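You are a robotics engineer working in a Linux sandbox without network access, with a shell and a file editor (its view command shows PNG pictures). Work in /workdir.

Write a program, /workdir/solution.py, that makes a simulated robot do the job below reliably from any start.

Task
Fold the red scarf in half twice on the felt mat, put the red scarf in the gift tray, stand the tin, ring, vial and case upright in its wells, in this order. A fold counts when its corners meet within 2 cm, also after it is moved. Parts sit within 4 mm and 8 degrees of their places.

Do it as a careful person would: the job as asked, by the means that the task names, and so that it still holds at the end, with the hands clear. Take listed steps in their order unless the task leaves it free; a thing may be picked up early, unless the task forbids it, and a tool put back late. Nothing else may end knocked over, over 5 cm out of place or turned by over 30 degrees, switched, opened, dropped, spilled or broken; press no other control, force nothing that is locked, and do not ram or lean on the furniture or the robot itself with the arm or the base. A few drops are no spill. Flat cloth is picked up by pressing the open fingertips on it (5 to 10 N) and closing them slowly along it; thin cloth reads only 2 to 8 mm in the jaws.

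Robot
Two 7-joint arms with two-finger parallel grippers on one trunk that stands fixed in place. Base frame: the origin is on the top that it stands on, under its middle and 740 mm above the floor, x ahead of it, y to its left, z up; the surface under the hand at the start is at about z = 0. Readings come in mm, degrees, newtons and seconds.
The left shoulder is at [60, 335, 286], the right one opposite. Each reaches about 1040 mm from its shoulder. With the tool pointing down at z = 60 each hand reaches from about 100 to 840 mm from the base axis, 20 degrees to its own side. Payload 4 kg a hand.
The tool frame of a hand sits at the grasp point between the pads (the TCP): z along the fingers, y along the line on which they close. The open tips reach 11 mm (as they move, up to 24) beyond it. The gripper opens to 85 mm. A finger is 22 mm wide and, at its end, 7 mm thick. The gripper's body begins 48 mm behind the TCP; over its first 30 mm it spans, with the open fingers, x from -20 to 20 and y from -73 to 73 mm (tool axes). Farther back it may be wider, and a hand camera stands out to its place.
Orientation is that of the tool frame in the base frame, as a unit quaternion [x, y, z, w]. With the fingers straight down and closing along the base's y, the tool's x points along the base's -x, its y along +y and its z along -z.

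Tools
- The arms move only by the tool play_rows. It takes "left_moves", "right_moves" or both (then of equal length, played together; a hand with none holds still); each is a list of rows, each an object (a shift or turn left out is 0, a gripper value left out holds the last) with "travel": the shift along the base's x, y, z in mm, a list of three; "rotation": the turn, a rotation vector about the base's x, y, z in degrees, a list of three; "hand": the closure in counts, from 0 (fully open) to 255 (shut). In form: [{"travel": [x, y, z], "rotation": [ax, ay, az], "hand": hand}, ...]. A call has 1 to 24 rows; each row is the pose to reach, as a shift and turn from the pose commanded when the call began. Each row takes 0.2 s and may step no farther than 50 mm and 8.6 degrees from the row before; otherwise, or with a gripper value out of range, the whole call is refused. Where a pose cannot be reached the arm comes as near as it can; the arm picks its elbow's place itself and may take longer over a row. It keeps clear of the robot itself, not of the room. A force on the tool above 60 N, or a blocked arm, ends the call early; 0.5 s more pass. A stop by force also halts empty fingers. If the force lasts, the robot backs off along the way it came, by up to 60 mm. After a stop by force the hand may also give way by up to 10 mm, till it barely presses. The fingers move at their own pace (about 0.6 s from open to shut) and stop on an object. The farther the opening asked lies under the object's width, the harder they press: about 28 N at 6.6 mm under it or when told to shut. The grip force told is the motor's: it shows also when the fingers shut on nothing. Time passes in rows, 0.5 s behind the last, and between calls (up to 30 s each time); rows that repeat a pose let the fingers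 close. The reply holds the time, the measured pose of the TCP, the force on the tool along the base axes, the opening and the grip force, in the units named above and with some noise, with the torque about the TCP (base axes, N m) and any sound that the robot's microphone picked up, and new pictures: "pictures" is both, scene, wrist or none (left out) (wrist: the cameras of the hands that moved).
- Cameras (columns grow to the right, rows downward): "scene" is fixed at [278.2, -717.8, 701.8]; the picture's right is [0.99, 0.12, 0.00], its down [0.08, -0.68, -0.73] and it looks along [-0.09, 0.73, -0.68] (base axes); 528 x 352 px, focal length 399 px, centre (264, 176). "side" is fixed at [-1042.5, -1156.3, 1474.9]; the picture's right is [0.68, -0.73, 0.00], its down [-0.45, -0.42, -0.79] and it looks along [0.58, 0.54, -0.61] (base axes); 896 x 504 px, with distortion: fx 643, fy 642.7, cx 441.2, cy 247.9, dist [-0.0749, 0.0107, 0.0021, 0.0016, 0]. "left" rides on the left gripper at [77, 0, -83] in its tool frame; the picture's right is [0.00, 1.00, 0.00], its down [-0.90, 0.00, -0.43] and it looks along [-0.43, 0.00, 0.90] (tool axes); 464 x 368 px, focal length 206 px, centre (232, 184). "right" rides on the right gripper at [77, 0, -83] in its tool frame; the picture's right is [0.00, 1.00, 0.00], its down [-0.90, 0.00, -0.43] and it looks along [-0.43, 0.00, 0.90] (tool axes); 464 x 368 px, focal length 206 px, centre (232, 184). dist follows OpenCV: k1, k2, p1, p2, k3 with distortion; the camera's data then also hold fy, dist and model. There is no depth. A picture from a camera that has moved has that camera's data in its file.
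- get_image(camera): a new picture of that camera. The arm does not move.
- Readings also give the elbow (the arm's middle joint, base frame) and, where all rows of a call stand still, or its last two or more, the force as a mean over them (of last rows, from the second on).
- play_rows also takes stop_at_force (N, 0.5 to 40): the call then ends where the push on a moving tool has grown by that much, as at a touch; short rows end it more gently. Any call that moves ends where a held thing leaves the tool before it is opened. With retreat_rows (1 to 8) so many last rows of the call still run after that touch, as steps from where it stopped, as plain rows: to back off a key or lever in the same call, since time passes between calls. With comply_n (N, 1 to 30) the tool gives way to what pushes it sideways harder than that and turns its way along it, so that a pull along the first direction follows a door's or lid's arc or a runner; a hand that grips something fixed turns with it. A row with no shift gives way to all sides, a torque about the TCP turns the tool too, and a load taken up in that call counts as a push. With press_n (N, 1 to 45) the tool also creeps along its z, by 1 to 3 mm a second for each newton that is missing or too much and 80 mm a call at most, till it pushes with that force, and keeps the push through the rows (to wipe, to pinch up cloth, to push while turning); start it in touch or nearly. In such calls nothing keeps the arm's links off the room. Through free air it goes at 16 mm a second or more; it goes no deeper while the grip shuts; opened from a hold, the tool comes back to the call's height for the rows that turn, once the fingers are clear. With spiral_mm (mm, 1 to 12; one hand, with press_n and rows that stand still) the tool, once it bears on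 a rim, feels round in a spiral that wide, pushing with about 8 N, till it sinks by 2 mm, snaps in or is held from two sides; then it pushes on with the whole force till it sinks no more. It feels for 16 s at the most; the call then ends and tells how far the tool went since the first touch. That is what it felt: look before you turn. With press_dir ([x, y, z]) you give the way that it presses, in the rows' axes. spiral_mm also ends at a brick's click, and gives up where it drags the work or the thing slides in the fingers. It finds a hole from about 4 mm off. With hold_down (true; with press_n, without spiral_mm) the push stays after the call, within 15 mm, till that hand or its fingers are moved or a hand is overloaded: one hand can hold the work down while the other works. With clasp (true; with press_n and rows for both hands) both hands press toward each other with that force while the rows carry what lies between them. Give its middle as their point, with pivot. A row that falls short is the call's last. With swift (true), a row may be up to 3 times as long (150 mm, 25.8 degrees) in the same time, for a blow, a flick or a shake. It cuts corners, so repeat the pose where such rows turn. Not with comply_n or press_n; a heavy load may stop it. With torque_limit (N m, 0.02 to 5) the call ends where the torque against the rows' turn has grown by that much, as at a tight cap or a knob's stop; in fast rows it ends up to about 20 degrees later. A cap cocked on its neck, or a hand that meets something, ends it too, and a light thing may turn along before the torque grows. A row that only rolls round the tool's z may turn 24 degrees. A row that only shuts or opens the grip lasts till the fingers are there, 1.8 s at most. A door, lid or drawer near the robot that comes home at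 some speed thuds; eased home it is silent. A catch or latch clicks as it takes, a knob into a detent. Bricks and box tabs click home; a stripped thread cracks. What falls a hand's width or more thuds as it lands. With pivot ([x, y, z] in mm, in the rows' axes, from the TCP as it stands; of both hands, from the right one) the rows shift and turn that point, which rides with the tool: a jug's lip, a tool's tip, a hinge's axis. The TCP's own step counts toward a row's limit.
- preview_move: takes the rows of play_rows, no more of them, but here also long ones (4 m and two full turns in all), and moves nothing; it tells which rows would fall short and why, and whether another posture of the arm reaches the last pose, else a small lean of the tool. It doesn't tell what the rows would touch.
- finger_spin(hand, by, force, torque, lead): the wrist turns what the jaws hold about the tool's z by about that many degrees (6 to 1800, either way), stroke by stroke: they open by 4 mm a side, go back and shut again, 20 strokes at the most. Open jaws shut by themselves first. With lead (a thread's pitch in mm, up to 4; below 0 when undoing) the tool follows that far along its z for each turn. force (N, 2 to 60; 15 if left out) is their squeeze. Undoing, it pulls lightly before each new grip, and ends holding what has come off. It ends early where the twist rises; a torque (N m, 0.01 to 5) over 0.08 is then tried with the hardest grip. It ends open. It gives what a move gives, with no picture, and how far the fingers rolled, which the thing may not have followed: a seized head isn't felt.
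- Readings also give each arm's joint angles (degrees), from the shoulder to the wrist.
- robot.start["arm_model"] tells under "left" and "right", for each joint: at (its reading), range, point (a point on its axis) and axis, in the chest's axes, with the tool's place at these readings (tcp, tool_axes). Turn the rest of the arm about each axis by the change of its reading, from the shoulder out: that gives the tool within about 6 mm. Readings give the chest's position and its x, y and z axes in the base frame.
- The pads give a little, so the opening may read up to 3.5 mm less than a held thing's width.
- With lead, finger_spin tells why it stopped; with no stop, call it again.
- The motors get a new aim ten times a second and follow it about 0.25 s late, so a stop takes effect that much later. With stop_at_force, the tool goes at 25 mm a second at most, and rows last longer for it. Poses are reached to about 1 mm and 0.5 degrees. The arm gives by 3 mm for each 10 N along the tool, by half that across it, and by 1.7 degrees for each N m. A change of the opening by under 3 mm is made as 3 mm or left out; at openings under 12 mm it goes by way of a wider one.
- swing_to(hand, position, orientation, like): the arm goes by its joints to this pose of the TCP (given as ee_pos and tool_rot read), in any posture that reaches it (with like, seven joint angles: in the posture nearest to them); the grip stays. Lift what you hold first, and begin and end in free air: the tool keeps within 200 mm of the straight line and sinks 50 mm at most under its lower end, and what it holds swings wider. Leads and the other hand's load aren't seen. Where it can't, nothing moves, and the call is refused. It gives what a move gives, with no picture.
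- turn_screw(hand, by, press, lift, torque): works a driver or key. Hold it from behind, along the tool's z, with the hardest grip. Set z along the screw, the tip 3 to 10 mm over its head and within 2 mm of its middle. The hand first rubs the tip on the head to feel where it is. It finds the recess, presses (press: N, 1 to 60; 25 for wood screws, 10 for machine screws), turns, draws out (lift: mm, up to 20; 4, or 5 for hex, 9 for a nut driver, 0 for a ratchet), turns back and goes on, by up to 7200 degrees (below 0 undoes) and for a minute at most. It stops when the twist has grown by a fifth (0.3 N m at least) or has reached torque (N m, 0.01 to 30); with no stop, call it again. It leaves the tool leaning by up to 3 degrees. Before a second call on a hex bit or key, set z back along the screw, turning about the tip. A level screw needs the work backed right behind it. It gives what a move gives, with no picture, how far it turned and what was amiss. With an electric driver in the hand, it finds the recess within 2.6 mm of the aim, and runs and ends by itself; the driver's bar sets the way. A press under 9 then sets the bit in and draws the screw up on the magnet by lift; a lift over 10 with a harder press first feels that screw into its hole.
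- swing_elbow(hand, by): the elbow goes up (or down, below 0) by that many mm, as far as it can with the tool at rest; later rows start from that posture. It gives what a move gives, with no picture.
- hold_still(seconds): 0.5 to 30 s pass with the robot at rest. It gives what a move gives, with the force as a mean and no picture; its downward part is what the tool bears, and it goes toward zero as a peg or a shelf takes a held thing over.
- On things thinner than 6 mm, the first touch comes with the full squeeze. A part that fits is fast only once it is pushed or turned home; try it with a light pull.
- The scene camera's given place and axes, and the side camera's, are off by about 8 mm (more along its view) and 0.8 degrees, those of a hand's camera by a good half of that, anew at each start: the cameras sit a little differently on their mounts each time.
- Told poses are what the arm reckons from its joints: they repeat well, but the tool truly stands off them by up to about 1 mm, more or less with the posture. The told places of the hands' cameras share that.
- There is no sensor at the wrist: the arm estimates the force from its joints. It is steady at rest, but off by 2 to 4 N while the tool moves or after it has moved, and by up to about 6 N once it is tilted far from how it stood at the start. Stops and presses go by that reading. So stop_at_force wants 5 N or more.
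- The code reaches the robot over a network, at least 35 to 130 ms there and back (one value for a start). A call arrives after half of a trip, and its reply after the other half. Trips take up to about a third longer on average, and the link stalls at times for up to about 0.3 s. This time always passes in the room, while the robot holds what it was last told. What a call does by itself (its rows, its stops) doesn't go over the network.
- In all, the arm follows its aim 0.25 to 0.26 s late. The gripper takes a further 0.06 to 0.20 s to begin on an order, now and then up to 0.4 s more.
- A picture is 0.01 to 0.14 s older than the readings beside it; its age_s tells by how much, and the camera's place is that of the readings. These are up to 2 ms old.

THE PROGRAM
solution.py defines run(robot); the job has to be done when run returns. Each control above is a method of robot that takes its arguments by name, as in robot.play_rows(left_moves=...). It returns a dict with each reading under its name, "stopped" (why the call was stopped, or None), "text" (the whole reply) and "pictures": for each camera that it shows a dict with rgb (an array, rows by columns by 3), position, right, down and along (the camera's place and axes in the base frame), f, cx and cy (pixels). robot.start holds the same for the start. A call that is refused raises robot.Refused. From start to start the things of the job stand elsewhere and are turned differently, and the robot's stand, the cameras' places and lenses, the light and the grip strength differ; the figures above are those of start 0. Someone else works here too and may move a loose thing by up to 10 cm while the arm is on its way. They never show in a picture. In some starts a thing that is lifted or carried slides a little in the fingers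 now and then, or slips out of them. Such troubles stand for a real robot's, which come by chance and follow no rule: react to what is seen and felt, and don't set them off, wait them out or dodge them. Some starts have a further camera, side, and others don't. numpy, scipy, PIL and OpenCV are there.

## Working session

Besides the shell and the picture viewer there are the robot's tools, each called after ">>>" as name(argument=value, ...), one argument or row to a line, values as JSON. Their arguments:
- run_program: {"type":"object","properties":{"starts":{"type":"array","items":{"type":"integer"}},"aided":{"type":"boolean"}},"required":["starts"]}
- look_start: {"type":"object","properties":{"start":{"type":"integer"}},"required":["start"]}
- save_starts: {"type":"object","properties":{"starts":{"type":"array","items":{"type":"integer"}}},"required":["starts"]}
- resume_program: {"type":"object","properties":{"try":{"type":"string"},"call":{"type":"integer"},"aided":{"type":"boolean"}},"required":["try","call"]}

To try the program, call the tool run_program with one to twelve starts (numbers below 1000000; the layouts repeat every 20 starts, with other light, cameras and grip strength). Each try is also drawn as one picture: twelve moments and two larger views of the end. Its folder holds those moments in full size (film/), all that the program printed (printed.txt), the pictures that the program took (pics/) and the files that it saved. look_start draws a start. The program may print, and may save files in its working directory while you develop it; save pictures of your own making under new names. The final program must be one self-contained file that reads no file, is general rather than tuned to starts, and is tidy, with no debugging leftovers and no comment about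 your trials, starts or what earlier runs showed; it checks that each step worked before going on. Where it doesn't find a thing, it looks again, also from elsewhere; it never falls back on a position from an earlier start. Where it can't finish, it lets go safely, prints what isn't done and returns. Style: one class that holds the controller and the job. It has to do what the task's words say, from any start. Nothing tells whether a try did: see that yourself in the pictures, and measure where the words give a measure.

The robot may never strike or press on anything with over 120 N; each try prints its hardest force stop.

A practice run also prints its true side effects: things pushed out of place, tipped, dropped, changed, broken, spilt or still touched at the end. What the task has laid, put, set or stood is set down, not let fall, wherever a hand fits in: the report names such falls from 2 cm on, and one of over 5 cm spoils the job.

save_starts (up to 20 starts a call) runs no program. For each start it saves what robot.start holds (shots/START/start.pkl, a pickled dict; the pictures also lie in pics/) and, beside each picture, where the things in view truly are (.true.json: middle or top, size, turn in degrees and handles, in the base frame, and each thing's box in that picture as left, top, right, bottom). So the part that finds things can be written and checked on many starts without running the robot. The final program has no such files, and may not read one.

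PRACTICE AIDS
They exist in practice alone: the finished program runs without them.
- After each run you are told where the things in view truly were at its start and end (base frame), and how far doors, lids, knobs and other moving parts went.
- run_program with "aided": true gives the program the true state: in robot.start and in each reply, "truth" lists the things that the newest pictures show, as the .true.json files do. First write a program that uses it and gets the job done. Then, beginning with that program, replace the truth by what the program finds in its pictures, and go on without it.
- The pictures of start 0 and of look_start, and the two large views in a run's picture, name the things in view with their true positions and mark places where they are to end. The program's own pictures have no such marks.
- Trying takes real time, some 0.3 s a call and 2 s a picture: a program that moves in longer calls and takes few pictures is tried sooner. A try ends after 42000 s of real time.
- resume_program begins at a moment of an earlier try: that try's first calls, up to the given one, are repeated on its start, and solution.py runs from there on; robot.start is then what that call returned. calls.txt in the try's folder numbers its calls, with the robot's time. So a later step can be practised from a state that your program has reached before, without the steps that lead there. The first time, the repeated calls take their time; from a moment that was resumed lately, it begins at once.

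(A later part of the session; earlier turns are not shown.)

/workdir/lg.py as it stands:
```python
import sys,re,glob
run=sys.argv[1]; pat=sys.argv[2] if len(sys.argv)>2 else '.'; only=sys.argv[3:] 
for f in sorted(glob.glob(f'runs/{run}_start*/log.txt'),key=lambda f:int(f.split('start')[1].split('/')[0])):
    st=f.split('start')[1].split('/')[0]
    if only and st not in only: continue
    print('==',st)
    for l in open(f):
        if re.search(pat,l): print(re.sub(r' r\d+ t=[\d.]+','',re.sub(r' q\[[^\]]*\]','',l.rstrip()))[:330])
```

>>> run_program(
  starts=[240,260,280,300,320,340,360,380,400,420,440,460],
  aided=true,
)

```text
start 240: the program ran to its end; ended at 70 s after 32 calls; force stops 0; side effects: none; picture: runs/014_start240/film.png
truly, at the start (base frame, mm): red scarf middle [400.0, 353.0, 3.0], its own corners [[220.0, 533.0, 3.0], [220.0, 173.0, 3.0], [580.0, 173.0, 3.0], [580.0, 533.0, 3.0]], 100% lying open; felt mat top [460.0, 373.0, 3.0], turned 90.0 degrees; gift tray top [292.0, -37.0, 4.0], turned 90.0 degrees; hair pin tin middle [81.0, -224.0, 13.0], turned -163.0 degrees; wooden scarf ring middle [187.0, -309.0, 13.0], turned 4.0 degrees; glitter vial middle [101.0, -143.0, 21.0], turned -26.0 degrees; brooch case middle [392.0, -306.0, 15.0], turned -133.0 degrees; small wicker basket middle [504.0, -78.0, 20.0], turned -91.0 degrees; gift tray middle [292.0, -77.0, 15.0], turned -90.0 degrees; bare hair stick middle [232.0, -446.0, 22.0], turned -90.0 degrees; bare hair stick middle [232.0, -484.0, 22.0], turned -90.0 degrees
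truly, at the end (base frame, mm): red scarf middle [400.0, 346.0, 3.0], its own corners [[299.0, 524.0, 3.0], [315.0, 169.0, 3.0], [485.0, 164.0, 3.0], [502.0, 515.0, 3.0]], 54% lying open; felt mat top [460.0, 373.0, 3.0], turned 90.0 degrees; gift tray top [292.0, -37.0, 4.0], turned 90.0 degrees; hair pin tin middle [81.0, -224.0, 13.0], turned -163.0 degrees; wooden scarf ring middle [187.0, -309.0, 13.0], turned 4.0 degrees; glitter vial middle [101.0, -143.0, 21.0], turned -26.0 degrees; brooch case middle [392.0, -306.0, 15.0], turned -133.0 degrees; folded teal t-shirt middle [345.0, 768.0, 31.0], turned -89.0 degrees; folded teal t-shirt middle [355.0, 772.0, 10.0], turned -91.0 degrees; small wicker basket middle [504.0, -78.0, 20.0], turned -91.0 degrees; gift tray middle [292.0, -77.0, 15.0], turned -90.0 degrees; wicker basket middle [645.0, 843.0, 45.0], turned -90.0 degrees; teal t-shirt middle [648.0, 852.0, 40.0], its own corners (two of the hem, then the upper outer ends) [[569.0, 847.0, 9.0], [641.0, 856.0, 9.0], [697.0, 754.0, 9.0], [593.0, 929.0, 9.0]], the middle of its top edge [732.0, 830.0, 13.0], 20% lying open

start 260: the program ran to its end; ended at 123 s after 46 calls; force stops 0; side effects: none; picture: runs/014_start260/film.png
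truly, at the start (base frame, mm): red scarf middle [400.0, 353.0, 3.0], its own corners [[220.0, 533.0, 3.0], [220.0, 173.0, 3.0], [580.0, 173.0, 3.0], [580.0, 533.0, 3.0]], 100% lying open; felt mat top [460.0, 373.0, 3.0], turned 90.0 degrees; gift tray top [292.0, -37.0, 4.0], turned 90.0 degrees; hair pin tin middle [81.0, -224.0, 13.0], turned -163.0 degrees; wooden scarf ring middle [187.0, -309.0, 13.0], turned 4.0 degrees; glitter vial middle [101.0, -143.0, 21.0], turned -26.0 degrees; brooch case middle [392.0, -306.0, 15.0], turned -133.0 degrees; small wicker basket middle [504.0, -78.0, 20.0], turned -91.0 degrees; gift tray middle [292.0, -77.0, 15.0], turned -90.0 degrees; bare hair stick middle [232.0, -446.0, 22.0], turned -90.0 degrees
truly, at the end (base frame, mm): red scarf middle [390.0, 268.0, 15.0], its own corners [[341.0, 252.0, 3.0], [344.0, 392.0, 16.0], [285.0, 194.0, 8.0], [336.0, 239.0, 3.0]], 20% lying open; felt mat top [460.0, 373.0, 3.0], turned 90.0 degrees; gift tray top [292.0, -37.0, 4.0], turned 90.0 degrees; hair pin tin middle [81.0, -224.0, 13.0], turned -163.0 degrees; wooden scarf ring middle [187.0, -309.0, 13.0], turned 4.0 degrees; glitter vial middle [101.0, -143.0, 21.0], turned -26.0 degrees; brooch case middle [392.0, -306.0, 15.0], turned -133.0 degrees; small wicker basket middle [504.0, -78.0, 20.0], turned -91.0 degrees; gift tray middle [292.0, -77.0, 15.0], turned -90.0 degrees

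start 280: the program ran to its end; ended at 80 s after 32 calls; force stops 0; side effects: neckerchief is still touched; picture: runs/014_start280/film.png
truly, at the start (base frame, mm): red scarf middle [400.0, 353.0, 3.0], its own corners [[220.0, 533.0, 3.0], [220.0, 173.0, 3.0], [580.0, 173.0, 3.0], [580.0, 533.0, 3.0]], 100% lying open; felt mat top [460.0, 373.0, 3.0], turned 90.0 degrees; gift tray top [292.0, -37.0, 4.0], turned 90.0 degrees; hair pin tin middle [81.0, -224.0, 13.0], turned -163.0 degrees; wooden scarf ring middle [187.0, -309.0, 13.0], turned 4.0 degrees; glitter vial middle [101.0, -143.0, 21.0], turned -26.0 degrees; brooch case middle [392.0, -306.0, 15.0], turned -133.0 degrees; small wicker basket middle [504.0, -78.0, 20.0], turned -91.0 degrees; gift tray middle [292.0, -77.0, 15.0], turned -90.0 degrees; bare hair stick middle [232.0, -446.0, 22.0], turned -90.0 degrees
truly, at the end (base frame, mm): red scarf middle [401.0, 355.0, 3.0], its own corners [[344.0, 533.0, 3.0], [355.0, 186.0, 3.0], [460.0, 173.0, 3.0], [467.0, 525.0, 3.0]], 36% lying open; felt mat top [460.0, 373.0, 3.0], turned 90.0 degrees; gift tray top [292.0, -37.0, 4.0], turned 90.0 degrees; hair pin tin middle [81.0, -224.0, 13.0], turned -163.0 degrees; wooden scarf ring middle [187.0, -309.0, 13.0], turned 4.0 degrees; glitter vial middle [101.0, -143.0, 21.0], turned -26.0 degrees; brooch case middle [392.0, -306.0, 15.0], turned -133.0 degrees; folded teal t-shirt middle [345.0, 768.0, 31.0], turned -89.0 degrees; folded teal t-shirt middle [355.0, 772.0, 10.0], turned -91.0 degrees; small wicker basket middle [504.0, -78.0, 20.0], turned -91.0 degrees; gift tray middle [292.0, -77.0, 15.0], turned -90.0 degrees; wicker basket middle [645.0,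 843.0, 45.0], turned -90.0 degrees; teal t-shirt middle [648.0, 852.0, 40.0], its own corners (two of the hem, then the upper outer ends) [[569.0, 847.0, 9.0], [641.0, 856.0, 9.0], [697.0, 754.0, 9.0], [593.0, 929.0, 9.0]], the middle of its top edge [732.0, 830.0, 13.0], 20% lying open

start 300: the program ran to its end; ended at 71 s after 23 calls; force stops 0; side effects: none; picture: runs/014_start300/film.png
truly, at the start (base frame, mm): red scarf middle [400.0, 353.0, 3.0], its own corners [[220.0, 533.0, 3.0], [220.0, 173.0, 3.0], [580.0, 173.0, 3.0], [580.0, 533.0, 3.0]], 100% lying open; felt mat top [460.0, 373.0, 3.0], turned 90.0 degrees; gift tray top [292.0, -38.0, 4.0], turned 90.0 degrees; hair pin tin middle [81.0, -224.0, 13.0], turned -163.0 degrees; wooden scarf ring middle [187.0, -309.0, 13.0], turned 4.0 degrees; glitter vial middle [101.0, -143.0, 21.0], turned -26.0 degrees; brooch case middle [392.0, -306.0, 15.0], turned -133.0 degrees; small wicker basket middle [504.0, -79.0, 20.0], turned -91.0 degrees; gift tray middle [292.0, -78.0, 15.0], turned -90.0 degrees; bare hair stick middle [232.0, -447.0, 22.0], turned -90.0 degrees
truly, at the end (base frame, mm): red scarf middle [435.0, 239.0, 13.0], its own corners [[441.0, 168.0, 3.0], [426.0, 169.0, 3.0], [407.0, 165.0, 3.0], [441.0, 162.0, 3.0]], 17% lying open; felt mat top [460.0, 373.0, 3.0], turned 90.0 degrees; gift tray top [292.0, -38.0, 4.0], turned 90.0 degrees; hair pin tin middle [81.0, -224.0, 13.0], turned -163.0 degrees; wooden scarf ring middle [187.0, -309.0, 13.0], turned 4.0 degrees; glitter vial middle [101.0, -143.0, 21.0], turned -26.0 degrees; brooch case middle [392.0, -306.0, 15.0], turned -133.0 degrees; small wicker basket middle [504.0, -79.0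, 20.0], turned -91.0 degrees; gift tray middle [292.0, -78.0, 15.0], turned -90.0 degrees

start 320: the program ran to its end; ended at 101 s after 24 calls; force stops 0; side effects: none; picture: runs/014_start320/film.png
truly, at the start (base frame, mm): red scarf middle [400.0, 353.0, 3.0], its own corners [[220.0, 533.0, 3.0], [220.0, 173.0, 3.0], [580.0, 173.0, 3.0], [580.0, 533.0, 3.0]], 100% lying open; felt mat top [460.0, 373.0, 3.0], turned 90.0 degrees; gift tray top [292.0, -38.0, 4.0], turned 90.0 degrees; hair pin tin middle [81.0, -224.0, 13.0], turned -163.0 degrees; wooden scarf ring middle [187.0, -309.0, 13.0], turned 4.0 degrees; glitter vial middle [101.0, -143.0, 21.0], turned -26.0 degrees; brooch case middle [392.0, -306.0, 15.0], turned -133.0 degrees; small wicker basket middle [504.0, -79.0, 20.0], turned -91.0 degrees; gift tray middle [292.0, -78.0, 15.0], turned -90.0 degrees; bare hair stick middle [232.0, -447.0, 22.0], turned -90.0 degrees; bare hair stick middle [232.0, -485.0, 22.0], turned -90.0 degrees; stick rest middle [210.0, -485.0, 11.0], turned -90.0 degrees; bare hair stick middle [232.0, -523.0, 22.0], turned -90.0 degrees; hair stick pattern card middle [619.0, -645.0, 133.0], turned -90.0 degrees
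truly, at the end (base frame, mm): red scarf middle [430.0, 274.0, 17.0], its own corners [[453.0, 318.0, 3.0], [302.0, 308.0, 12.0], [363.0, 155.0, 3.0], [412.0, 191.0, 25.0]], 29% lying open; felt mat top [460.0, 373.0, 3.0], turned 90.0 degrees; gift tray top [292.0, -38.0, 4.0], turned 90.0 degrees; hair pin tin middle [81.0, -224.0, 13.0], turned -163.0 degrees; wooden scarf ring middle [187.0, -309.0, 13.0], turned 4.0 degrees; glitter vial middle [101.0, -143.0, 21.0], turned -26.0 degrees; brooch case middle [392.0, -306.0, 15.0], turned -133.0 degrees; small wicker basket middle [504.0, -79.0, 20.0], turned -91.0 degrees; gift tray middle [292.0, -78.0, 15.0], turned -90.0 degrees

start 340: the program ran to its end; ended at 134 s after 61 calls; force stops 0; side effects: neckerchief is still touched; picture: runs/014_start340/film.png
truly, at the start (base frame, mm): red scarf middle [400.0, 353.0, 3.0], its own corners [[220.0, 533.0, 3.0], [220.0, 173.0, 3.0], [580.0, 173.0, 3.0], [580.0, 533.0, 3.0]], 100% lying open; felt mat top [460.0, 373.0, 3.0], turned 90.0 degrees; gift tray top [292.0, -38.0, 4.0], turned 90.0 degrees; hair pin tin middle [81.0, -224.0, 13.0], turned -163.0 degrees; wooden scarf ring middle [187.0, -309.0, 13.0], turned 4.0 degrees; glitter vial middle [101.0, -143.0, 21.0], turned -26.0 degrees; brooch case middle [392.0, -306.0, 15.0], turned -133.0 degrees; small wicker basket middle [504.0, -79.0, 20.0], turned -91.0 degrees; gift tray middle [292.0, -78.0, 15.0], turned -90.0 degrees; bare hair stick middle [232.0, -447.0, 22.0], turned -90.0 degrees; hair stick pattern card middle [619.0, -645.0, 133.0], turned -90.0 degrees; stick rest middle [210.0, -485.0, 11.0], turned -90.0 degrees
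truly, at the end (base frame, mm): red scarf middle [418.0, 283.0, 7.0], its own corners [[588.0, 303.0, 3.0], [264.0, 210.0, 3.0], [261.0, 195.0, 3.0], [590.0, 291.0, 3.0]], 30% lying open; felt mat top [460.0, 373.0, 3.0], turned 90.0 degrees; gift tray top [292.0, -38.0, 4.0], turned 90.0 degrees; hair pin tin middle [81.0, -224.0, 13.0], turned -163.0 degrees; wooden scarf ring middle [187.0, -309.0, 13.0], turned 4.0 degrees; glitter vial middle [101.0, -143.0, 21.0], turned -26.0 degrees; brooch case middle [392.0, -306.0, 15.0], turned -133.0 degrees; small wicker basket middle [504.0, -79.0, 20.0], turned -91.0 degrees; gift tray middle [292.0, -78.0, 15.0], turned -90.0 degrees

start 360: the program ran to its end; ended at 68 s after 26 calls; force stops 0; side effects: none; picture: runs/014_start360/film.png
truly, at the start (base frame, mm): red scarf middle [400.0, 353.0, 3.0], its own corners [[220.0, 533.0, 3.0], [220.0, 173.0, 3.0], [580.0, 173.0, 3.0], [580.0, 533.0, 3.0]], 100% lying open; felt mat top [460.0, 373.0, 3.0], turned 90.0 degrees; gift tray top [292.0, -37.0, 4.0], turned 90.0 degrees; hair pin tin middle [81.0, -224.0, 13.0], turned -163.0 degrees; wooden scarf ring middle [187.0, -309.0, 13.0], turned 4.0 degrees; glitter vial middle [101.0, -143.0, 21.0], turned -26.0 degrees; brooch case middle [392.0, -306.0, 15.0], turned -133.0 degrees; gift tray middle [292.0, -77.0, 15.0], turned -90.0 degrees; small wicker basket middle [504.0, -78.0, 20.0], turned -91.0 degrees; bare hair stick middle [232.0, -446.0, 22.0], turned -90.0 degrees; bare hair stick middle [232.0, -484.0, 22.0], turned -90.0 degrees; stick rest middle [210.0, -485.0, 11.0], turned -90.0 degrees; bare hair stick middle [232.0, -522.0, 22.0], turned -90.0 degrees
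truly, at the end (base frame, mm): red scarf middle [362.0, 277.0, 19.0], its own corners [[505.0, 288.0, 3.0], [373.0, 259.0, 3.0], [378.0, 167.0, 9.0], [441.0, 181.0, 3.0]], 26% lying open; felt mat top [460.0, 373.0, 3.0], turned 90.0 degrees; gift tray top [292.0, -37.0, 4.0], turned 90.0 degrees; hair pin tin middle [81.0, -224.0, 13.0], turned -163.0 degrees; wooden scarf ring middle [187.0, -309.0, 13.0], turned 4.0 degrees; glitter vial middle [101.0, -143.0, 21.0], turned -26.0 degrees; brooch case middle [392.0, -306.0, 15.0], turned -133.0 degrees; small wicker basket middle [504.0, -78.0, 20.0], turned -91.0 degrees; gift tray middle [292.0, -77.0, 15.0], turned -90.0 degrees

start 380: the program ran to its end; ended at 73 s after 27 calls; force stops 0; side effects: none; picture: runs/014_start380/film.png
truly, at the start (base frame, mm): red scarf middle [400.0, 353.0, 3.0], its own corners [[220.0, 533.0, 3.0], [220.0, 173.0, 3.0], [580.0, 173.0, 3.0], [580.0, 533.0, 3.0]], 100% lying open; felt mat top [460.0, 373.0, 3.0], turned 90.0 degrees; gift tray top [292.0, -37.0, 4.0], turned 90.0 degrees; hair pin tin middle [81.0, -224.0, 13.0], turned -163.0 degrees; wooden scarf ring middle [187.0, -309.0, 13.0], turned 4.0 degrees; glitter vial middle [101.0, -143.0, 21.0], turned -26.0 degrees; brooch case middle [392.0, -306.0, 15.0], turned -133.0 degrees; small wicker basket middle [504.0, -78.0, 20.0], turned -91.0 degrees; gift tray middle [292.0, -77.0, 15.0], turned -90.0 degrees; bare hair stick middle [232.0, -446.0, 22.0], turned -90.0 degrees; bare hair stick middle [232.0, -484.0, 22.0], turned -90.0 degrees
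truly, at the end (base frame, mm): red scarf middle [383.0, 230.0, 9.0], its own corners [[443.0, 138.0, 4.0], [412.0, 148.0, 3.0], [406.0, 142.0, 4.0], [446.0, 155.0, 11.0]], 23% lying open; felt mat top [460.0, 373.0, 3.0], turned 90.0 degrees; gift tray top [292.0, -37.0, 4.0], turned 90.0 degrees; hair pin tin middle [81.0, -224.0, 13.0], turned -163.0 degrees; wooden scarf ring middle [187.0, -309.0, 13.0], turned 4.0 degrees; glitter vial middle [101.0, -143.0, 21.0], turned -26.0 degrees; brooch case middle [392.0, -306.0, 15.0], turned -133.0 degrees; small wicker basket middle [504.0, -78.0, 20.0], turned -91.0 degrees; gift tray middle [292.0, -77.0, 15.0], turned -90.0 degrees

start 400: the program ran to its end; ended at 83 s after 36 calls; force stops 0; side effects: neckerchief is still touched; picture: runs/014_start400/film.png
truly, at the start (base frame, mm): red scarf middle [400.0, 353.0, 3.0], its own corners [[220.0, 533.0, 3.0], [220.0, 173.0, 3.0], [580.0, 173.0, 3.0], [580.0, 533.0, 3.0]], 100% lying open; felt mat top [460.0, 373.0, 3.0], turned 90.0 degrees; gift tray top [292.0, -37.0, 4.0], turned 90.0 degrees; hair pin tin middle [81.0, -224.0, 13.0], turned -163.0 degrees; wooden scarf ring middle [187.0, -309.0, 13.0], turned 4.0 degrees; glitter vial middle [101.0, -143.0, 21.0], turned -26.0 degrees; brooch case middle [392.0, -306.0, 15.0], turned -133.0 degrees; small wicker basket middle [504.0, -78.0, 20.0], turned -91.0 degrees; gift tray middle [292.0, -77.0, 15.0], turned -90.0 degrees; bare hair stick middle [232.0, -446.0, 22.0], turned -90.0 degrees
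truly, at the end (base frame, mm): red scarf middle [402.0, 359.0, 3.0], its own corners [[350.0, 541.0, 3.0], [316.0, 190.0, 3.0], [494.0, 185.0, 3.0], [456.0, 533.0, 3.0]], 43% lying open; felt mat top [460.0, 373.0, 3.0], turned 90.0 degrees; gift tray top [292.0, -37.0, 4.0], turned 90.0 degrees; hair pin tin middle [81.0, -224.0, 13.0], turned -163.0 degrees; wooden scarf ring middle [187.0, -309.0, 13.0], turned 4.0 degrees; glitter vial middle [101.0, -143.0, 21.0], turned -26.0 degrees; brooch case middle [392.0, -306.0, 15.0], turned -133.0 degrees; folded teal t-shirt middle [345.0, 768.0, 31.0], turned -89.0 degrees; folded teal t-shirt middle [355.0, 772.0, 10.0], turned -91.0 degrees; small wicker basket middle [504.0, -78.0, 20.0], turned -91.0 degrees; gift tray middle [292.0, -77.0, 15.0], turned -90.0 degrees; wicker basket middle [645.0, 843.0, 45.0], turned -90.0 degrees; teal t-shirt middle [648.0, 852.0, 40.0], its own corners (two of the hem, then the upper outer ends) [[569.0, 847.0, 9.0], [641.0, 856.0, 9.0], [697.0, 754.0, 9.0], [593.0, 929.0, 9.0]], the middle of its top edge [732.0, 830.0, 13.0], 20% lying open

start 420: the program ran to its end; ended at 87 s after 28 calls; force stops 0; side effects: none; picture: runs/014_start420/film.png
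truly, at the start (base frame, mm): red scarf middle [400.0, 353.0, 3.0], its own corners [[220.0, 533.0, 3.0], [220.0, 173.0, 3.0], [580.0, 173.0, 3.0], [580.0, 533.0, 3.0]], 100% lying open; felt mat top [460.0, 373.0, 3.0], turned 90.0 degrees; gift tray top [292.0, -38.0, 4.0], turned 90.0 degrees; hair pin tin middle [81.0, -224.0, 13.0], turned -163.0 degrees; wooden scarf ring middle [187.0, -309.0, 13.0], turned 4.0 degrees; glitter vial middle [101.0, -143.0, 21.0], turned -26.0 degrees; brooch case middle [392.0, -306.0, 15.0], turned -133.0 degrees; small wicker basket middle [504.0, -79.0, 20.0], turned -91.0 degrees; gift tray middle [292.0, -78.0, 15.0], turned -90.0 degrees
truly, at the end (base frame, mm): red scarf middle [359.0, 241.0, 11.0], its own corners [[432.0, 138.0, 3.0], [355.0, 155.0, 3.0], [374.0, 134.0, 3.0], [427.0, 135.0, 6.0]], 24% lying open; felt mat top [460.0, 373.0, 3.0], turned 90.0 degrees; gift tray top [292.0, -38.0, 4.0], turned 90.0 degrees; hair pin tin middle [81.0, -224.0, 13.0], turned -163.0 degrees; wooden scarf ring middle [187.0, -309.0, 13.0], turned 4.0 degrees; glitter vial middle [101.0, -143.0, 21.0], turned -26.0 degrees; brooch case middle [392.0, -306.0, 15.0], turned -133.0 degrees; small wicker basket middle [504.0, -79.0, 20.0], turned -91.0 degrees; gift tray middle [292.0, -78.0, 15.0], turned -90.0 degrees

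start 440: the program ran to its end; ended at 183 s after 59 calls; force stops 0; side effects: neckerchief is still touched; picture: runs/014_start440/film.png
truly, at the start (base frame, mm): red scarf middle [400.0, 353.0, 3.0], its own corners [[220.0, 533.0, 3.0], [220.0, 173.0, 3.0], [580.0, 173.0, 3.0], [580.0, 533.0, 3.0]], 100% lying open; felt mat top [460.0, 373.0, 3.0], turned 90.0 degrees; gift tray top [292.0, -37.0, 4.0], turned 90.0 degrees; hair pin tin middle [81.0, -224.0, 13.0], turned -163.0 degrees; wooden scarf ring middle [187.0, -309.0, 13.0], turned 4.0 degrees; glitter vial middle [101.0, -143.0, 21.0], turned -26.0 degrees; brooch case middle [392.0, -306.0, 15.0], turned -133.0 degrees; small wicker basket middle [504.0, -78.0, 20.0], turned -91.0 degrees; gift tray middle [292.0, -77.0, 15.0], turned -90.0 degrees; bare hair stick middle [232.0, -446.0, 22.0], turned -90.0 degrees
truly, at the end (base frame, mm): red scarf middle [443.0, 266.0, 7.0], its own corners [[624.0, 233.0, 5.0], [275.0, 188.0, 3.0], [290.0, 168.0, 3.0], [595.0, 236.0, 4.0]], 41% lying open; felt mat top [460.0, 373.0, 3.0], turned 90.0 degrees; gift tray top [292.0, -37.0, 4.0], turned 90.0 degrees; hair pin tin middle [81.0, -224.0, 13.0], turned -163.0 degrees; wooden scarf ring middle [187.0, -309.0, 13.0], turned 4.0 degrees; glitter vial middle [101.0, -143.0, 21.0], turned -26.0 degrees; brooch case middle [392.0, -306.0, 15.0], turned -133.0 degrees; small wicker basket middle [504.0, -78.0, 20.0], turned -91.0 degrees; gift tray middle [292.0, -77.0, 15.0], turned -90.0 degrees

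start 460: the program ran to its end; ended at 137 s after 63 calls; force stops 0; side effects: none; picture: runs/014_start460/film.png
truly, at the start (base frame, mm): red scarf middle [400.0, 353.0, 3.0], its own corners [[220.0, 533.0, 3.0], [220.0, 173.0, 3.0], [580.0, 173.0, 3.0], [580.0, 533.0, 3.0]], 100% lying open; felt mat top [460.0, 373.0, 3.0], turned 90.0 degrees; gift tray top [292.0, -37.0, 4.0], turned 90.0 degrees; hair pin tin middle [81.0, -224.0, 13.0], turned -163.0 degrees; wooden scarf ring middle [187.0, -309.0, 13.0], turned 4.0 degrees; glitter vial middle [101.0, -143.0, 21.0], turned -26.0 degrees; brooch case middle [392.0, -306.0, 15.0], turned -133.0 degrees; small wicker basket middle [504.0, -78.0, 20.0], turned -91.0 degrees; gift tray middle [292.0, -77.0, 15.0], turned -90.0 degrees; bare hair stick middle [232.0, -446.0, 22.0], turned -90.0 degrees
truly, at the end (base frame, mm): red scarf middle [331.0, 230.0, 16.0], its own corners [[308.0, 306.0, 3.0], [233.0, 230.0, 4.0], [204.0, 278.0, 3.0], [402.0, 271.0, 3.0]], 23% lying open; felt mat top [460.0, 373.0, 3.0], turned 90.0 degrees; gift tray top [292.0, -37.0, 4.0], turned 90.0 degrees; hair pin tin middle [81.0, -224.0, 13.0], turned -163.0 degrees; wooden scarf ring middle [187.0, -309.0, 13.0], turned 4.0 degrees; glitter vial middle [101.0, -143.0, 21.0], turned -26.0 degrees; brooch case middle [392.0, -306.0, 15.0], turned -133.0 degrees; gift tray middle [292.0, -77.0, 15.0], turned -90.0 degrees; small wicker basket middle [504.0, -78.0, 20.0], turned -91.0 degrees
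```

```bash
cd /workdir; python3 lg.py 014 '^P |^R (lay1|fold1|lay2|fold2)|REFUSED|reach|left the'
```

```text
== 240
[13 up ] l[400,516,50] F[0,0,0] w0.0 g27 r[400,190,48] F[-1,1,0] w0.0 g28 S[[247,526,3],[259,166,3],[543,169,3],[546,529,3]] top3 op0.84 stopped in row 1 (left hand): the held thing left the tool; the commanded pose is now the measured one
[19 up ] l[400,515,50] F[1,1,-1] w0.0 g26 r[401,190,48] F[-2,2,-1] w0.0 g27 S[[264,525,3],[277,166,3],[526,169,3],[527,528,3]] top3 op0.74 stopped in row 1 (right hand): the held thing left the tool; the commanded pose is now the measured one
P f1 w 28 F 8 seq False {'left': [(0.0, 3), (0.0, 4), (0.0, 3), (0.0, 3), (0.0, 3)], 'right': [(0.0, 3), (0.0, 4), (0.0, 3), (0.0, 3), (0.0, 3)]}
== 260
[7 up ] l[400,516,50] F[0,0,0] w0.0 g16 r[400,190,48] F[1,2,-1] w0.0 g13 S[[242,532,3],[243,172,3],[557,174,3],[557,534,3]] top3 op0.89 stopped in row 1 (left hand): the held thing left the tool; the commanded pose is now the measured one
[13 up ] l[400,516,49] F[0,0,-1] w0.0 g8 r[400,190,47] F[2,3,-1] w0.0 g15 S[[267,533,3],[268,173,3],[534,173,3],[533,533,3]] top4 op0.78 stopped in row 1 (left hand): the held thing left the tool; the commanded pose is now the measured one
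P f1 w 36 F 8 seq False {'left': [(0.0, 3), (0.0, 3), (2.0, 20)], 'right': [(0.0, 3), (0.0, 3), (2.0, 20)]}
R lay1 C0-C3 [-1,0] C1-C2 [1,9] C0-C1 [358,-13] C3-C2 [360,-4] max 360 top 28.0 op 0.35 W 2.0 2.0
R fold1 C0-C3 [-2,1] C1-C2 [1,10] C0-C1 [357,-14] C3-C2 [360,-5] max 360 top 23.0 op 0.36 W 22.0 22.0
[26 down ] l[475,324,67] F[1,1,-2] w70.5 g0 r[450,210,66] F[1,1,-3] w70.5 g0 S[[616,193,3],[259,207,3],[258,197,4],[618,192,4]] top23 op0.36 left hand out of reach, approached as far as the arm can: row 4 (row 4: the arm would meet the other arm; short by 20.0 mm and 0.0 degrees) right hand out of reach, approached as far as the
[36 up ] l[474,325,49] F[-2,0,0] w0.0 g16 r[439,218,57] F[2,2,0] w0.0 g15 S[[622,190,3],[266,217,3],[266,207,4],[625,189,4]] top22 op0.36 stops so far: 1 stopped in row 1 (left hand): the held thing left the tool; the commanded pose is now the measured one
[38 down ] l[451,316,39] F[15,20,-12] w75.7 g0 r[431,215,49] F[-13,-15,9] w74.8 g0 S[[622,190,3],[266,217,3],[266,207,4],[625,189,4]] top22 op0.36 left hand out of reach, approached as far as the arm can: row 2 (row 2: the arm would meet the other arm; short by 10.0 mm and 1.0 degrees) stops so far: 1
P f2 w 70 F 8 seq False {'left': [(8.1, 23), (7.2, 25)], 'right': [(0.0, 23), (0.0, 22), (1.6, 25)]}
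[42 lift ] l[451,314,28] F[10,16,10] w2.0 g19 r[430,214,41] F[-13,-11,-2] w1.6 g20 S[[609,219,3],[278,255,3],[286,226,3],[608,218,3]] top24 op0.31 left hand out of reach, approached as far as the arm can: row 1 (row 1: the arm would meet the other arm; short by 37.0 mm and 2.0 degrees) right hand out of reach, approached as far 
[43 lift ] l[453,311,30] F[0,2,-1] w2.0 g18 r[427,208,49] F[0,2,0] w1.6 g19 S[[612,218,3],[279,256,3],[291,216,3],[605,211,3]] top32 op0.32 left hand out of reach, approached as far as the arm can: row 1 (row 1: the arm would meet the other arm; short by 40.0 mm and 1.0 degrees) stops so far: 2 stopped in row 2 (right hand): the
[44 lay2 ] l[373,312,137] F[24,29,-8] w2.0 g19 r[360,214,148] F[-26,-25,9] w1.6 g20 S[[342,253,3],[302,391,14],[298,188,3],[337,240,3]] top130 op0.13 left hand out of reach, approached as far as the arm can: row 14 (row 14: the arm would meet the other arm; short by 4.0 mm and 0.0 degrees) stops so far: 2
R lay2 C0-C3 [5,13] C1-C2 [4,203] C0-C1 [40,-138] C3-C2 [39,52] max 203 top 130.0 op 0.13 W 2.0 1.6
[46 up ] l[382,312,134] F[27,30,-6] w30.0 g0 r[369,214,146] F[-26,-27,6] w29.6 g0 S[[341,252,3],[344,392,16],[285,194,8],[336,239,3]] top36 op0.2 left hand out of reach, approached as far as the arm can: row 1 (row 1: the arm would meet the other arm; short by 30.0 mm and 1.0 degrees) right hand out of reach, approached as far a
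R fold2 C0-C3 [5,13] C1-C2 [59,198] C0-C1 [-3,-140] C3-C2 [51,45] max 207 top 36.0 op 0.2 W 30.0 29.6
== 280
[7 up ] l[399,516,51] F[1,-1,1] w0.0 g24 r[400,190,48] F[1,0,1] w0.0 g28 S[[246,533,3],[246,173,3],[552,172,3],[555,532,3]] top3 op0.88 stopped in row 1 (right hand): the held thing left the tool; the commanded pose is now the measured one
[13 up ] l[400,516,51] F[0,0,0] w0.0 g27 r[399,189,48] F[1,-1,0] w0.0 g27 S[[275,532,3],[277,172,3],[523,171,3],[526,529,3]] top3 op0.7 stopped in row 1 (left hand): the held thing left the tool; the commanded pose is now the measured one
[19 up ] l[399,516,51] F[-1,1,1] w0.0 g25 r[400,190,48] F[0,-1,1] w0.0 g27 S[[299,531,3],[304,175,3],[494,170,3],[497,525,3]] top3 op0.56 stopped in row 1 (left hand): the held thing left the tool; the commanded pose is now the measured one
[25 up ] r[400,190,48] F[0,1,3] w0.0 g18 S[[335,536,3],[326,183,3],[477,175,3],[467,526,3]] top6 op0.41 stopped in row 1 (right hand): the held thing left the tool; the commanded pose is now the measured one
[31 up ] r[399,190,48] F[2,1,0] w0.0 g20 S[[344,533,3],[355,186,3],[460,173,3],[467,525,3]] top6 op0.36 stopped in row 1 (right hand): the held thing left the tool; the commanded pose is now the measured one
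P f1 w 50 F 8 seq False {'left': [(0.0, 3), (0.0, 3), (0.0, 3), (1.1, 6)], 'right': [(0.0, 3), (0.0, 3), (0.0, 3), (0.0, 6), (0.0, 6)]}
== 300
P f1 w 28 F 25 seq False {'left': [(1.9, 19)], 'right': [(2.4, 19)]}
R lay1 C0-C3 [6,12] C1-C2 [7,0] C0-C1 [359,14] C3-C2 [360,2] max 366 top 23.0 op 0.5 W 1.9 1.6
R fold1 C0-C3 [6,12] C1-C2 [7,0] C0-C1 [359,14] C3-C2 [360,2] max 366 top 20.0 op 0.51 W 22.1 21.6
P f2 w 70 F 8 seq False {'left': [(5.5, 32)], 'right': [(1.9, 32)]}
[20 lift ] l[446,305,192] F[10,33,5] w2.4 g20 r[452,167,198] F[-12,-33,-8] w1.9 g20 S[[480,154,20],[458,147,27],[428,142,29],[488,140,42]] top201 op0.07 left hand out of reach, approached as far as the arm can: row 3 (row 3: the arm would meet the other arm; short by 13.0 mm and 0.0 degrees) right hand out of reach, approached a
[21 lay2 ] l[434,305,192] F[9,36,3] w2.4 g19 r[435,171,197] F[-6,-34,-3] w1.9 g20 S[[448,158,18],[430,151,28],[397,147,32],[462,146,40]] top200 op0.07 left hand out of reach, approached as far as the arm can: row 1 (row 1: the arm would meet the other arm; short by 12.0 mm and 0.0 degrees)
R lay2 C0-C3 [-14,12] C1-C2 [33,4] C0-C1 [18,7] C3-C2 [65,-1] max 65 top 200.0 op 0.07 W 2.4 1.9
[23 up ] l[433,305,190] F[0,0,0] w30.4 g0 r[433,170,196] F[1,-1,-1] w30.0 g0 S[[441,168,3],[426,169,3],[407,165,3],[441,162,3]] top43 op0.17 left hand out of reach, approached as far as the arm can: row 1 (row 1: the arm would meet the other arm; short by 24.0 mm and 1.0 degrees) right hand out of reach, approached as far as the
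R fold2 C0-C3 [0,6] C1-C2 [19,4] C0-C1 [15,-1] C3-C2 [34,-3] max 34 top 43.0 op 0.17 W 30.4 30.0
== 320
[5 slide ] l[402,516,28] F[-2,0,4] w26.9 g0 r[402,192,28] F[0,-1,1] w27.6 g0 S[[225,533,3],[228,173,3],[577,173,3],[578,533,3]] top15 op1.0 stopped in row 2 (right hand): the held thing left the tool; the commanded pose is now the measured one
P f1 w 36 F 25 seq False {'left': [(1.7, 29)], 'right': [(1.7, 29)]}
R lay1 C0-C3 [36,-29] C1-C2 [2,11] C0-C1 [361,-1] C3-C2 [327,39] max 363 top 25.0 op 0.5 W 1.7 1.7
R fold1 C0-C3 [36,-29] C1-C2 [2,10] C0-C1 [360,-1] C3-C2 [326,38] max 362 top 25.0 op 0.5 W 21.6 21.6
P f2 w 45 F 8 seq False {'left': [(1.7, 25)], 'right': [(1.7, 25)]}
[20 lift ] l[430,310,59] F[1,41,-5] w1.7 g28 r[434,180,62] F[-1,-40,4] w1.7 g28 S[[614,183,3],[263,185,3],[282,155,3],[550,199,5]] top51 op0.45 right hand out of reach, approached as far as the arm can: row 1 (row 1: the arm would meet the other arm; short by 12.0 mm and 1.0 degrees)
[21 lift ] l[434,310,63] F[0,1,-1] w1.7 g28 r[448,177,73] F[2,2,2] w1.7 g28 S[[612,185,3],[270,189,3],[319,130,3],[549,198,4]] top60 op0.44 left hand out of reach, approached as far as the arm can: row 1 (row 1: the arm would meet the other arm; short by 12.0 mm and 0.0 degrees) stops so far: 1 stopped in row 2 (left hand): the 
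R lay2 C0-C3 [39,127] C1-C2 [-60,151] C0-C1 [145,10] C3-C2 [46,34] max 182 top 80.0 op 0.27 W 1.7 1.7
[24 up ] l[513,312,50] F[2,32,1] w29.5 g0 r[519,176,57] F[-3,-30,-2] w29.5 g0 S[[453,318,3],[302,308,12],[363,155,3],[412,191,25]] top75 op0.29 left hand out of reach, approached as far as the arm can: row 1 (row 1: the arm would meet the other arm; short by 18.0 mm and 1.0 degrees) right hand out of reach, approached as far as 
R fold2 C0-C3 [41,127] C1-C2 [-61,153] C0-C1 [151,10] C3-C2 [49,36] max 186 top 75.0 op 0.29 W 29.5 29.5
== 340
[9 up ] l[399,516,49] F[0,-1,0] w0.0 g32 r[400,190,46] F[-1,0,1] w0.0 g33 S[[246,533,3],[246,173,3],[554,174,3],[552,533,3]] top4 op0.88 stopped in row 1 (left hand): the held thing left the tool; the commanded pose is now the measured one
[17 up ] l[400,515,49] F[-1,1,0] w0.0 g30 r[400,189,48] F[-2,-1,0] w0.0 g32 S[[276,532,3],[276,173,3],[522,171,3],[524,528,3]] top5 op0.71 stopped in row 1 (left hand): the held thing left the tool; the commanded pose is now the measured one
P f1 w 50 F 25 seq False {'left': [(0.0, 3), (0.0, 4), (1.6, 20)], 'right': [(0.0, 3), (0.0, 4), (1.6, 20)]}
R lay1 C0-C3 [6,7] C1-C2 [2,17] C0-C1 [359,13] C3-C2 [355,23] max 362 top 28.0 op 0.33 W 1.6 1.6
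R fold1 C0-C3 [6,8] C1-C2 [2,15] C0-C1 [359,13] C3-C2 [355,20] max 362 top 20.0 op 0.34 W 21.6 21.6
[32 down ] l[450,325,145] F[0,1,-1] w70.0 g0 r[428,226,153] F[-3,0,0] w70.0 g0 S[[624,220,3],[265,207,3],[263,192,3],[618,212,3]] top20 op0.34 left hand out of reach, approached as far as the arm can: row 2 (row 2: the arm would meet the other arm; short by 19.0 mm and 1.0 degrees) stops so far: 1 stopped in row 3 (right hand): 
[38 down ] l[450,322,77] F[-1,-2,1] w74.9 g0 r[432,224,91] F[-1,-1,-1] w74.9 g0 S[[624,220,3],[265,207,3],[263,192,3],[618,212,3]] top20 op0.34 left hand out of reach, approached as far as the arm can: row 3 (row 3: the arm would meet the other arm; short by 11.0 mm and 1.0 degrees) right hand out of reach, approached as far as 
[48 up ] l[451,325,48] F[-1,0,-4] w0.0 g33 r[433,223,59] F[-1,-1,1] w0.0 g29 S[[615,248,3],[263,210,3],[260,195,3],[612,237,3]] top35 op0.32 stops so far: 3 stopped in row 1 (left hand): the held thing left the tool; the commanded pose is now the measured one
[54 up ] l[452,326,46] F[0,0,-4] w0.0 g27 r[432,222,57] F[-1,1,3] w0.0 g29 S[[603,279,3],[263,210,3],[261,195,3],[603,266,3]] top40 op0.31 stops so far: 4 stopped in row 1 (left hand): the held thing left the tool; the commanded pose is now the measured one
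P f2 w 70 F 8 seq False {'left': [(0.0, 20), (0.0, 20), (0.0, 33), (0.0, 40), (1.6, 45)], 'right': [(0.0, 20), (0.0, 20), (0.0, 33), (0.0, 40), (0.0, 45)]}
== 360
P f1 w 28 F 8 seq True {'left': [(1.1, 18)], 'right': [(1.5, 21)]}
R lay1 C0-C3 [2,3] C1-C2 [2,4] C0-C1 [360,-2] C3-C2 [360,-1] max 362 top 25.0 op 0.51 W 1.1 1.5
R fold1 C0-C3 [2,2] C1-C2 [2,3] C0-C1 [360,-2] C3-C2 [360,-1] max 362 top 17.0 op 0.51 W 22.6 21.5
P f2 w 45 F 8 seq False {'left': [(1.5, 25)], 'right': [(1.5, 25)]}
[23 lift ] l[442,302,209] F[0,27,13] w1.5 g44 r[442,159,223] F[-2,-30,-14] w1.5 g44 S[[500,258,3],[375,256,3],[406,132,47],[451,136,45]] top212 op0.15 left hand out of reach, approached as far as the arm can: row 4 (row 4: the arm would meet the other arm; short by 35.0 mm and 0.0 degrees)
[24 lay2 ] l[390,300,204] F[-8,31,10] w1.5 g44 r[381,158,214] F[9,-35,-12] w1.5 g43 S[[487,287,3],[373,259,3],[345,138,38],[374,142,36]] top204 op0.14 left hand out of reach, approached as far as the arm can: row 3 (row 3: the arm would meet the other arm; short by 20.0 mm and 1.0 degrees)
R lay2 C0-C3 [113,145] C1-C2 [28,121] C0-C1 [114,28] C3-C2 [29,4] max 209 top 204.0 op 0.14 W 1.5 1.5
[26 up ] l[442,303,159] F[-12,34,10] w29.6 g0 r[435,159,169] F[8,-38,-10] w29.6 g0 S[[505,288,3],[373,259,3],[378,167,9],[441,181,3]] top59 op0.26 right hand out of reach, approached as far as the arm can: row 2 (row 2: the arm would meet the other arm; short by 5.0 mm and 0.0 degrees)
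R fold2 C0-C3 [64,107] C1-C2 [-5,92] C0-C1 [132,29] C3-C2 [63,14] max 176 top 59.0 op 0.26 W 29.6 29.6
== 380
P f1 w 36 F 8 seq True {'left': [(1.5, 18)], 'right': [(1.5, 23)]}
R lay1 C0-C3 [2,-8] C1-C2 [-1,9] C0-C1 [360,-9] C3-C2 [357,8] max 360 top 25.0 op 0.49 W 1.5 1.5
R fold1 C0-C3 [2,-7] C1-C2 [-1,8] C0-C1 [360,-9] C3-C2 [357,6] max 360 top 23.0 op 0.5 W 21.7 21.7
[20 slide ] l[438,306,24] F[-1,0,4] w56.0 g1 r[441,166,25] F[0,0,5] w53.6 g1 S[[617,154,3],[262,163,3],[265,156,4],[615,162,4]] top23 op0.48 stopped in row 4 (left hand): the held thing left the tool; the commanded pose is now the measured one
P f2 w 70 F 8 seq False {'left': [(2.1, 32)], 'right': [(2.1, 32)]}
[24 lift ] l[441,306,230] F[6,32,12] w2.1 g36 r[446,171,237] F[-7,-32,-12] w2.1 g35 S[[465,153,60],[438,160,60],[438,149,69],[459,164,74]] top239 op0.07 left hand out of reach, approached as far as the arm can: row 4 (row 4: the arm would meet the other arm; short by 13.0 mm and 0.0 degrees)
[25 lay2 ] l[433,305,225] F[-8,32,5] w2.1 g36 r[423,165,228] F[6,-32,-4] w2.1 g35 S[[430,153,49],[407,162,50],[405,151,59],[426,171,65]] top230 op0.07 left hand out of reach, approached as far as the arm can: row 1 (row 1: the arm would meet the other arm; short by 21.0 mm and 1.0 degrees)
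R lay2 C0-C3 [4,-18] C1-C2 [2,11] C0-C1 [23,-9] C3-C2 [21,20] max 30 top 230.0 op 0.07 W 2.1 2.1
[27 up ] l[454,304,197] F[-10,33,11] w30.0 g0 r[434,163,209] F[9,-34,-12] w30.0 g0 S[[443,138,4],[412,148,3],[406,142,4],[446,155,11]] top31 op0.23 right hand out of reach, approached as far as the arm can: row 1 (row 1: the arm would meet the other arm; short by 29.0 mm and 1.0 degrees)
R fold2 C0-C3 [-3,-17] C1-C2 [6,6] C0-C1 [31,-10] C3-C2 [40,13] max 43 top 31.0 op 0.23 W 30.0 30.0
== 400
[11 up ] l[398,516,51] F[2,0,0] w0.0 g17 r[400,190,46] F[0,-2,1] w0.0 g12 S[[248,537,3],[249,179,3],[556,182,3],[551,540,3]] top3 op0.87 stopped in row 1 (left hand): the held thing left the tool; the commanded pose is now the measured one
[17 up ] l[400,516,50] F[-1,0,0] w0.0 g17 r[400,189,48] F[-1,-1,-1] w0.0 g18 S[[274,536,3],[281,177,3],[526,178,3],[523,536,3]] top3 op0.7 stopped in row 1 (left hand): the held thing left the tool; the commanded pose is now the measured one
[23 up ] l[399,516,50] F[1,1,0] w0.0 g18 S[[294,533,3],[311,176,3],[495,175,3],[502,533,3]] top6 op0.57 stopped in row 1 (left hand): the held thing left the tool; the commanded pose is now the measured one
[29 up ] l[399,516,51] F[0,0,0] w0.0 g18 S[[325,539,3],[313,184,3],[494,181,3],[476,532,3]] top6 op0.49 stopped in row 1 (left hand): the held thing left the tool; the commanded pose is now the measured one
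[35 up ] l[400,516,51] F[1,2,1] w0.0 g17 S[[350,541,3],[316,190,3],[494,185,3],[456,533,3]] top6 op0.43 stopped in row 1 (left hand): the held thing left the tool; the commanded pose is now the measured one
P f1 w 50 F 8 seq True {'left': [(0.0, 3), (0.0, 3), (0.0, 6), (0.0, 6), (0.0, 6)], 'right': [(0.0, 3), (0.0, 3), (1.5, 6)]}
== 420
P f1 w 28 F 25 seq True {'left': [(1.6, 19)], 'right': [(2.8, 25)]}
R lay1 C0-C3 [-7,-2] C1-C2 [-7,20] C0-C1 [360,-20] C3-C2 [360,2] max 367 top 21.0 op 0.5 W 1.6 1.6
R fold1 C0-C3 [-7,-1] C1-C2 [-6,19] C0-C1 [359,-20] C3-C2 [360,0] max 366 top 21.0 op 0.5 W 21.6 21.6
P f2 w 70 F 8 seq False {'left': [(2.0, 34)], 'right': [(2.0, 34)]}
[25 lift ] l[439,304,113] F[4,30,6] w2.0 g37 r[439,166,124] F[0,-30,-11] w2.0 g38 S[[521,131,3],[352,148,3],[370,126,3],[517,127,3]] top129 op0.26 left hand out of reach, approached as far as the arm can: row 1 (row 1: the arm would meet the other arm; short by 25.0 mm and 1.0 degrees)
[26 lay2 ] l[390,302,143] F[-4,36,11] w2.0 g38 r[384,163,154] F[6,-36,-12] w2.0 g38 S[[428,130,3],[354,149,3],[373,128,3],[425,125,4]] top158 op0.14 left hand out of reach, approached as far as the arm can: row 3 (row 3: the arm would meet the other arm; short by 15.0 mm and 0.0 degrees)
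R lay2 C0-C3 [3,5] C1-C2 [-19,21] C0-C1 [74,-19] C3-C2 [52,-3] max 76 top 158.0 op 0.14 W 2.0 2.0
[28 up ] l[420,303,131] F[-12,39,13] w30.0 g0 r[398,160,149] F[12,-39,-15] w30.0 g0 S[[432,138,3],[355,155,3],[374,134,3],[427,135,6]] top31 op0.24 right hand out of reach, approached as far as the arm can: row 1 (row 1: the arm would meet the other arm; short by 29.0 mm and 0.0 degrees)
R fold2 C0-C3 [5,3] C1-C2 [-19,21] C0-C1 [77,-17] C3-C2 [53,1] max 79 top 31.0 op 0.24 W 30.0 30.0
== 440
[15 up ] l[399,516,50] F[1,1,0] w0.0 g17 S[[241,541,3],[238,181,3],[561,182,3],[556,542,3]] top21 op0.91 stopped in row 1 (left hand): the held thing left the tool; the commanded pose is now the measured one
P f1 w 36 F 25 seq True {'left': [(0.0, 3), (1.6, 27)], 'right': [(1.6, 21)]}
R lay1 C0-C3 [6,34] C1-C2 [-1,11] C0-C1 [346,72] C3-C2 [339,49] max 355 top 29.0 op 0.44 W 1.6 1.6
R fold1 C0-C3 [7,33] C1-C2 [1,7] C0-C1 [347,71] C3-C2 [341,45] max 357 top 25.0 op 0.46 W 21.7 21.7
[30 down ] l[453,314,61] F[29,31,-9] w45.0 g0 r[434,214,74] F[-29,-30,8] w45.0 g0 S[[624,232,3],[277,161,3],[276,154,4],[617,199,3]] top25 op0.46 left hand out of reach, approached as far as the arm can: row 4 (row 4: the arm would meet the other arm; short by 16.0 mm and 0.0 degrees)
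[36 down ] l[455,311,49] F[0,1,0] w50.5 g0 r[434,214,65] F[-3,-3,0] w49.9 g0 S[[627,224,3],[277,169,3],[276,163,4],[613,211,3]] top26 op0.44 left hand out of reach, approached as far as the arm can: row 1 (row 1: the arm would meet the other arm; short by 7.0 mm and 3.0 degrees) right hand out of reach, approached as far as the 
[40 up ] l[454,313,47] F[1,0,1] w0.0 g22 r[434,213,61] F[-2,0,-1] w0.0 g13 S[[628,221,4],[276,183,3],[276,178,4],[610,228,4]] top24 op0.43 stops so far: 1 stopped in row 1 (left hand): the held thing left the tool; the commanded pose is now the measured one
[42 down ] l[458,316,44] F[18,14,-12] w50.5 g0 r[442,213,55] F[-17,-14,10] w50.5 g0 S[[628,221,4],[276,183,3],[276,178,4],[610,228,4]] top24 op0.43 left hand out of reach, approached as far as the arm can: row 1 (row 1: the arm would meet the other arm; short by 7.0 mm and 3.0 degrees) stops so far: 1
P f2 w 45 F 8 seq False {'left': [(0.0, 28), (0.0, 27), (1.6, 26)], 'right': [(0.0, 28), (0.0, 27), (0.0, 26), (0.0, 26), (0.0, 27)]}
== 460
P f1 w 50 F 25 seq True {'left': [(0.0, 3), (0.8, 20)], 'right': [(1.6, 16)]}
[25 turn ] l[489,408,235] F[1,0,-1] w0.0 g31 r[337,126,235] F[-2,0,0] w1.6 g39 S[[352,383,3],[303,69,85],[383,66,91],[441,339,3]] top222 op0.26 stopped in row 7 (left hand): the held thing left the tool; the commanded pose is now the measured one
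R lay1 C0-C3 [-83,59] C1-C2 [32,-13] C0-C1 [104,118] C3-C2 [219,46] max 224 top 52.0 op 0.26 W 0.0 1.6
R fold1 C0-C3 [-83,59] C1-C2 [29,-11] C0-C1 [103,124] C3-C2 [215,54] max 222 top 54.0 op 0.26 W 21.8 21.4
[31 down ] l[322,322,152] F[19,13,-2] w69.8 g0 r[264,248,154] F[-17,-13,3] w69.8 g0 S[[335,312,3],[232,188,3],[203,199,5],[418,253,4]] top54 op0.26 left hand out of reach, approached as far as the arm can: row 2 (row 2: the arm would meet the other arm; short by 32.0 mm and 3.0 degrees) right hand out of reach, approached as far
[43 down ] l[322,320,49] F[17,14,-5] w74.9 g0 r[270,256,48] F[-19,-14,5] w75.3 g0 S[[335,312,3],[229,193,3],[182,226,7],[418,253,4]] top49 op0.27 left hand out of reach, approached as far as the arm can: row 1 (row 1: the arm would meet the other arm; short by 9.0 mm and 3.0 degrees) stops so far: 3
[49 down ] l[321,316,42] F[19,8,-22] w72.9 g0 S[[335,312,3],[234,206,4],[202,265,3],[418,253,3]] top49 op0.26 left hand out of reach, approached as far as the arm can: row 1 (row 1: the arm would meet the other arm; short by 14.0 mm and 5.0 degrees) stops so far: 3
[53 up ] l[320,318,44] F[1,0,-2] w0.0 g28 S[[327,309,3],[233,206,4],[206,264,3],[418,254,3]] top49 op0.26 stops so far: 3 stopped in row 1 (left hand): the held thing left the tool; the commanded pose is now the measured one
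[55 down ] l[307,307,42] F[23,14,-18] w73.7 g0 S[[327,309,3],[230,205,4],[195,264,3],[418,254,3]] top50 op0.26 left hand out of reach, approached as far as the arm can: row 2 (row 2: the arm would meet the other arm; short by 6.0 mm and 2.0 degrees) stops so far: 3
[56 press ] l[308,303,25] F[20,11,2] w74.1 g0 S[[327,309,3],[230,204,4],[192,259,4],[418,254,3]] top50 op0.26 left hand out of reach, approached as far as the arm can: row 4 (row 4: the arm would meet the robot's body; short by 0.0 mm and 0.0 degrees) stops so far: 3
P f2 w 70 F 8 seq False {'left': [(0.0, 54), (0.0, 50), (0.0, 49), (0.0, 50), (1.6, 53)], 'right': [(0.0, 54), (0.0, 50), (0.8, 49)]}
[59 lift ] l[307,303,28] F[1,-2,-1] w1.6 g39 r[262,259,32] F[-1,0,-1] w0.8 g30 S[[306,306,3],[228,205,4],[194,262,5],[402,271,3]] top54 op0.24 left hand out of reach, approached as far as the arm can: row 1 (row 1: the arm would meet the other arm; short by 26.0 mm and 2.0 degrees) right hand out of reach, approached as far as t
[60 lift ] l[307,303,121] F[17,6,-2] w1.6 g39 r[267,263,120] F[-15,-7,0] w0.8 g30 S[[307,306,3],[246,238,6],[230,305,44],[403,272,3]] top109 op0.21 left hand out of reach, approached as far as the arm can: row 3 (row 3: the arm would meet the other arm; short by 31.0 mm and 1.0 degrees) right hand out of reach, approached as far
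[61 lay2 ] l[306,302,123] F[10,5,4] w1.6 g38 r[254,263,128] F[-11,-3,-4] w0.8 g30 S[[307,306,3],[247,238,6],[219,301,48],[403,272,3]] top112 op0.21 left hand out of reach, approached as far as the arm can: row 1 (row 1: the arm would meet the other arm; short by 24.0 mm and 1.0 degrees) stops so far: 4
R lay2 C0-C3 [-96,34] C1-C2 [28,-63] C0-C1 [60,68] C3-C2 [184,-29] max 192 top 112.0 op 0.21 W 1.6 0.8
[63 up ] l[328,301,111] F[4,1,1] w30.4 g0 r[261,264,130] F[-6,0,-2] w29.6 g0 S[[308,306,3],[233,230,4],[204,278,3],[402,271,3]] top53 op0.23 right hand out of reach, approached as far as the arm can: row 1 (row 1: the arm would meet the other arm; short by 40.0 mm and 2.0 degrees) stops so far: 4
R fold2 C0-C3 [-94,35] C1-C2 [29,-48] C0-C1 [75,76] C3-C2 [198,-7] max 198 top 53.0 op 0.23 W 30.4 29.6
```

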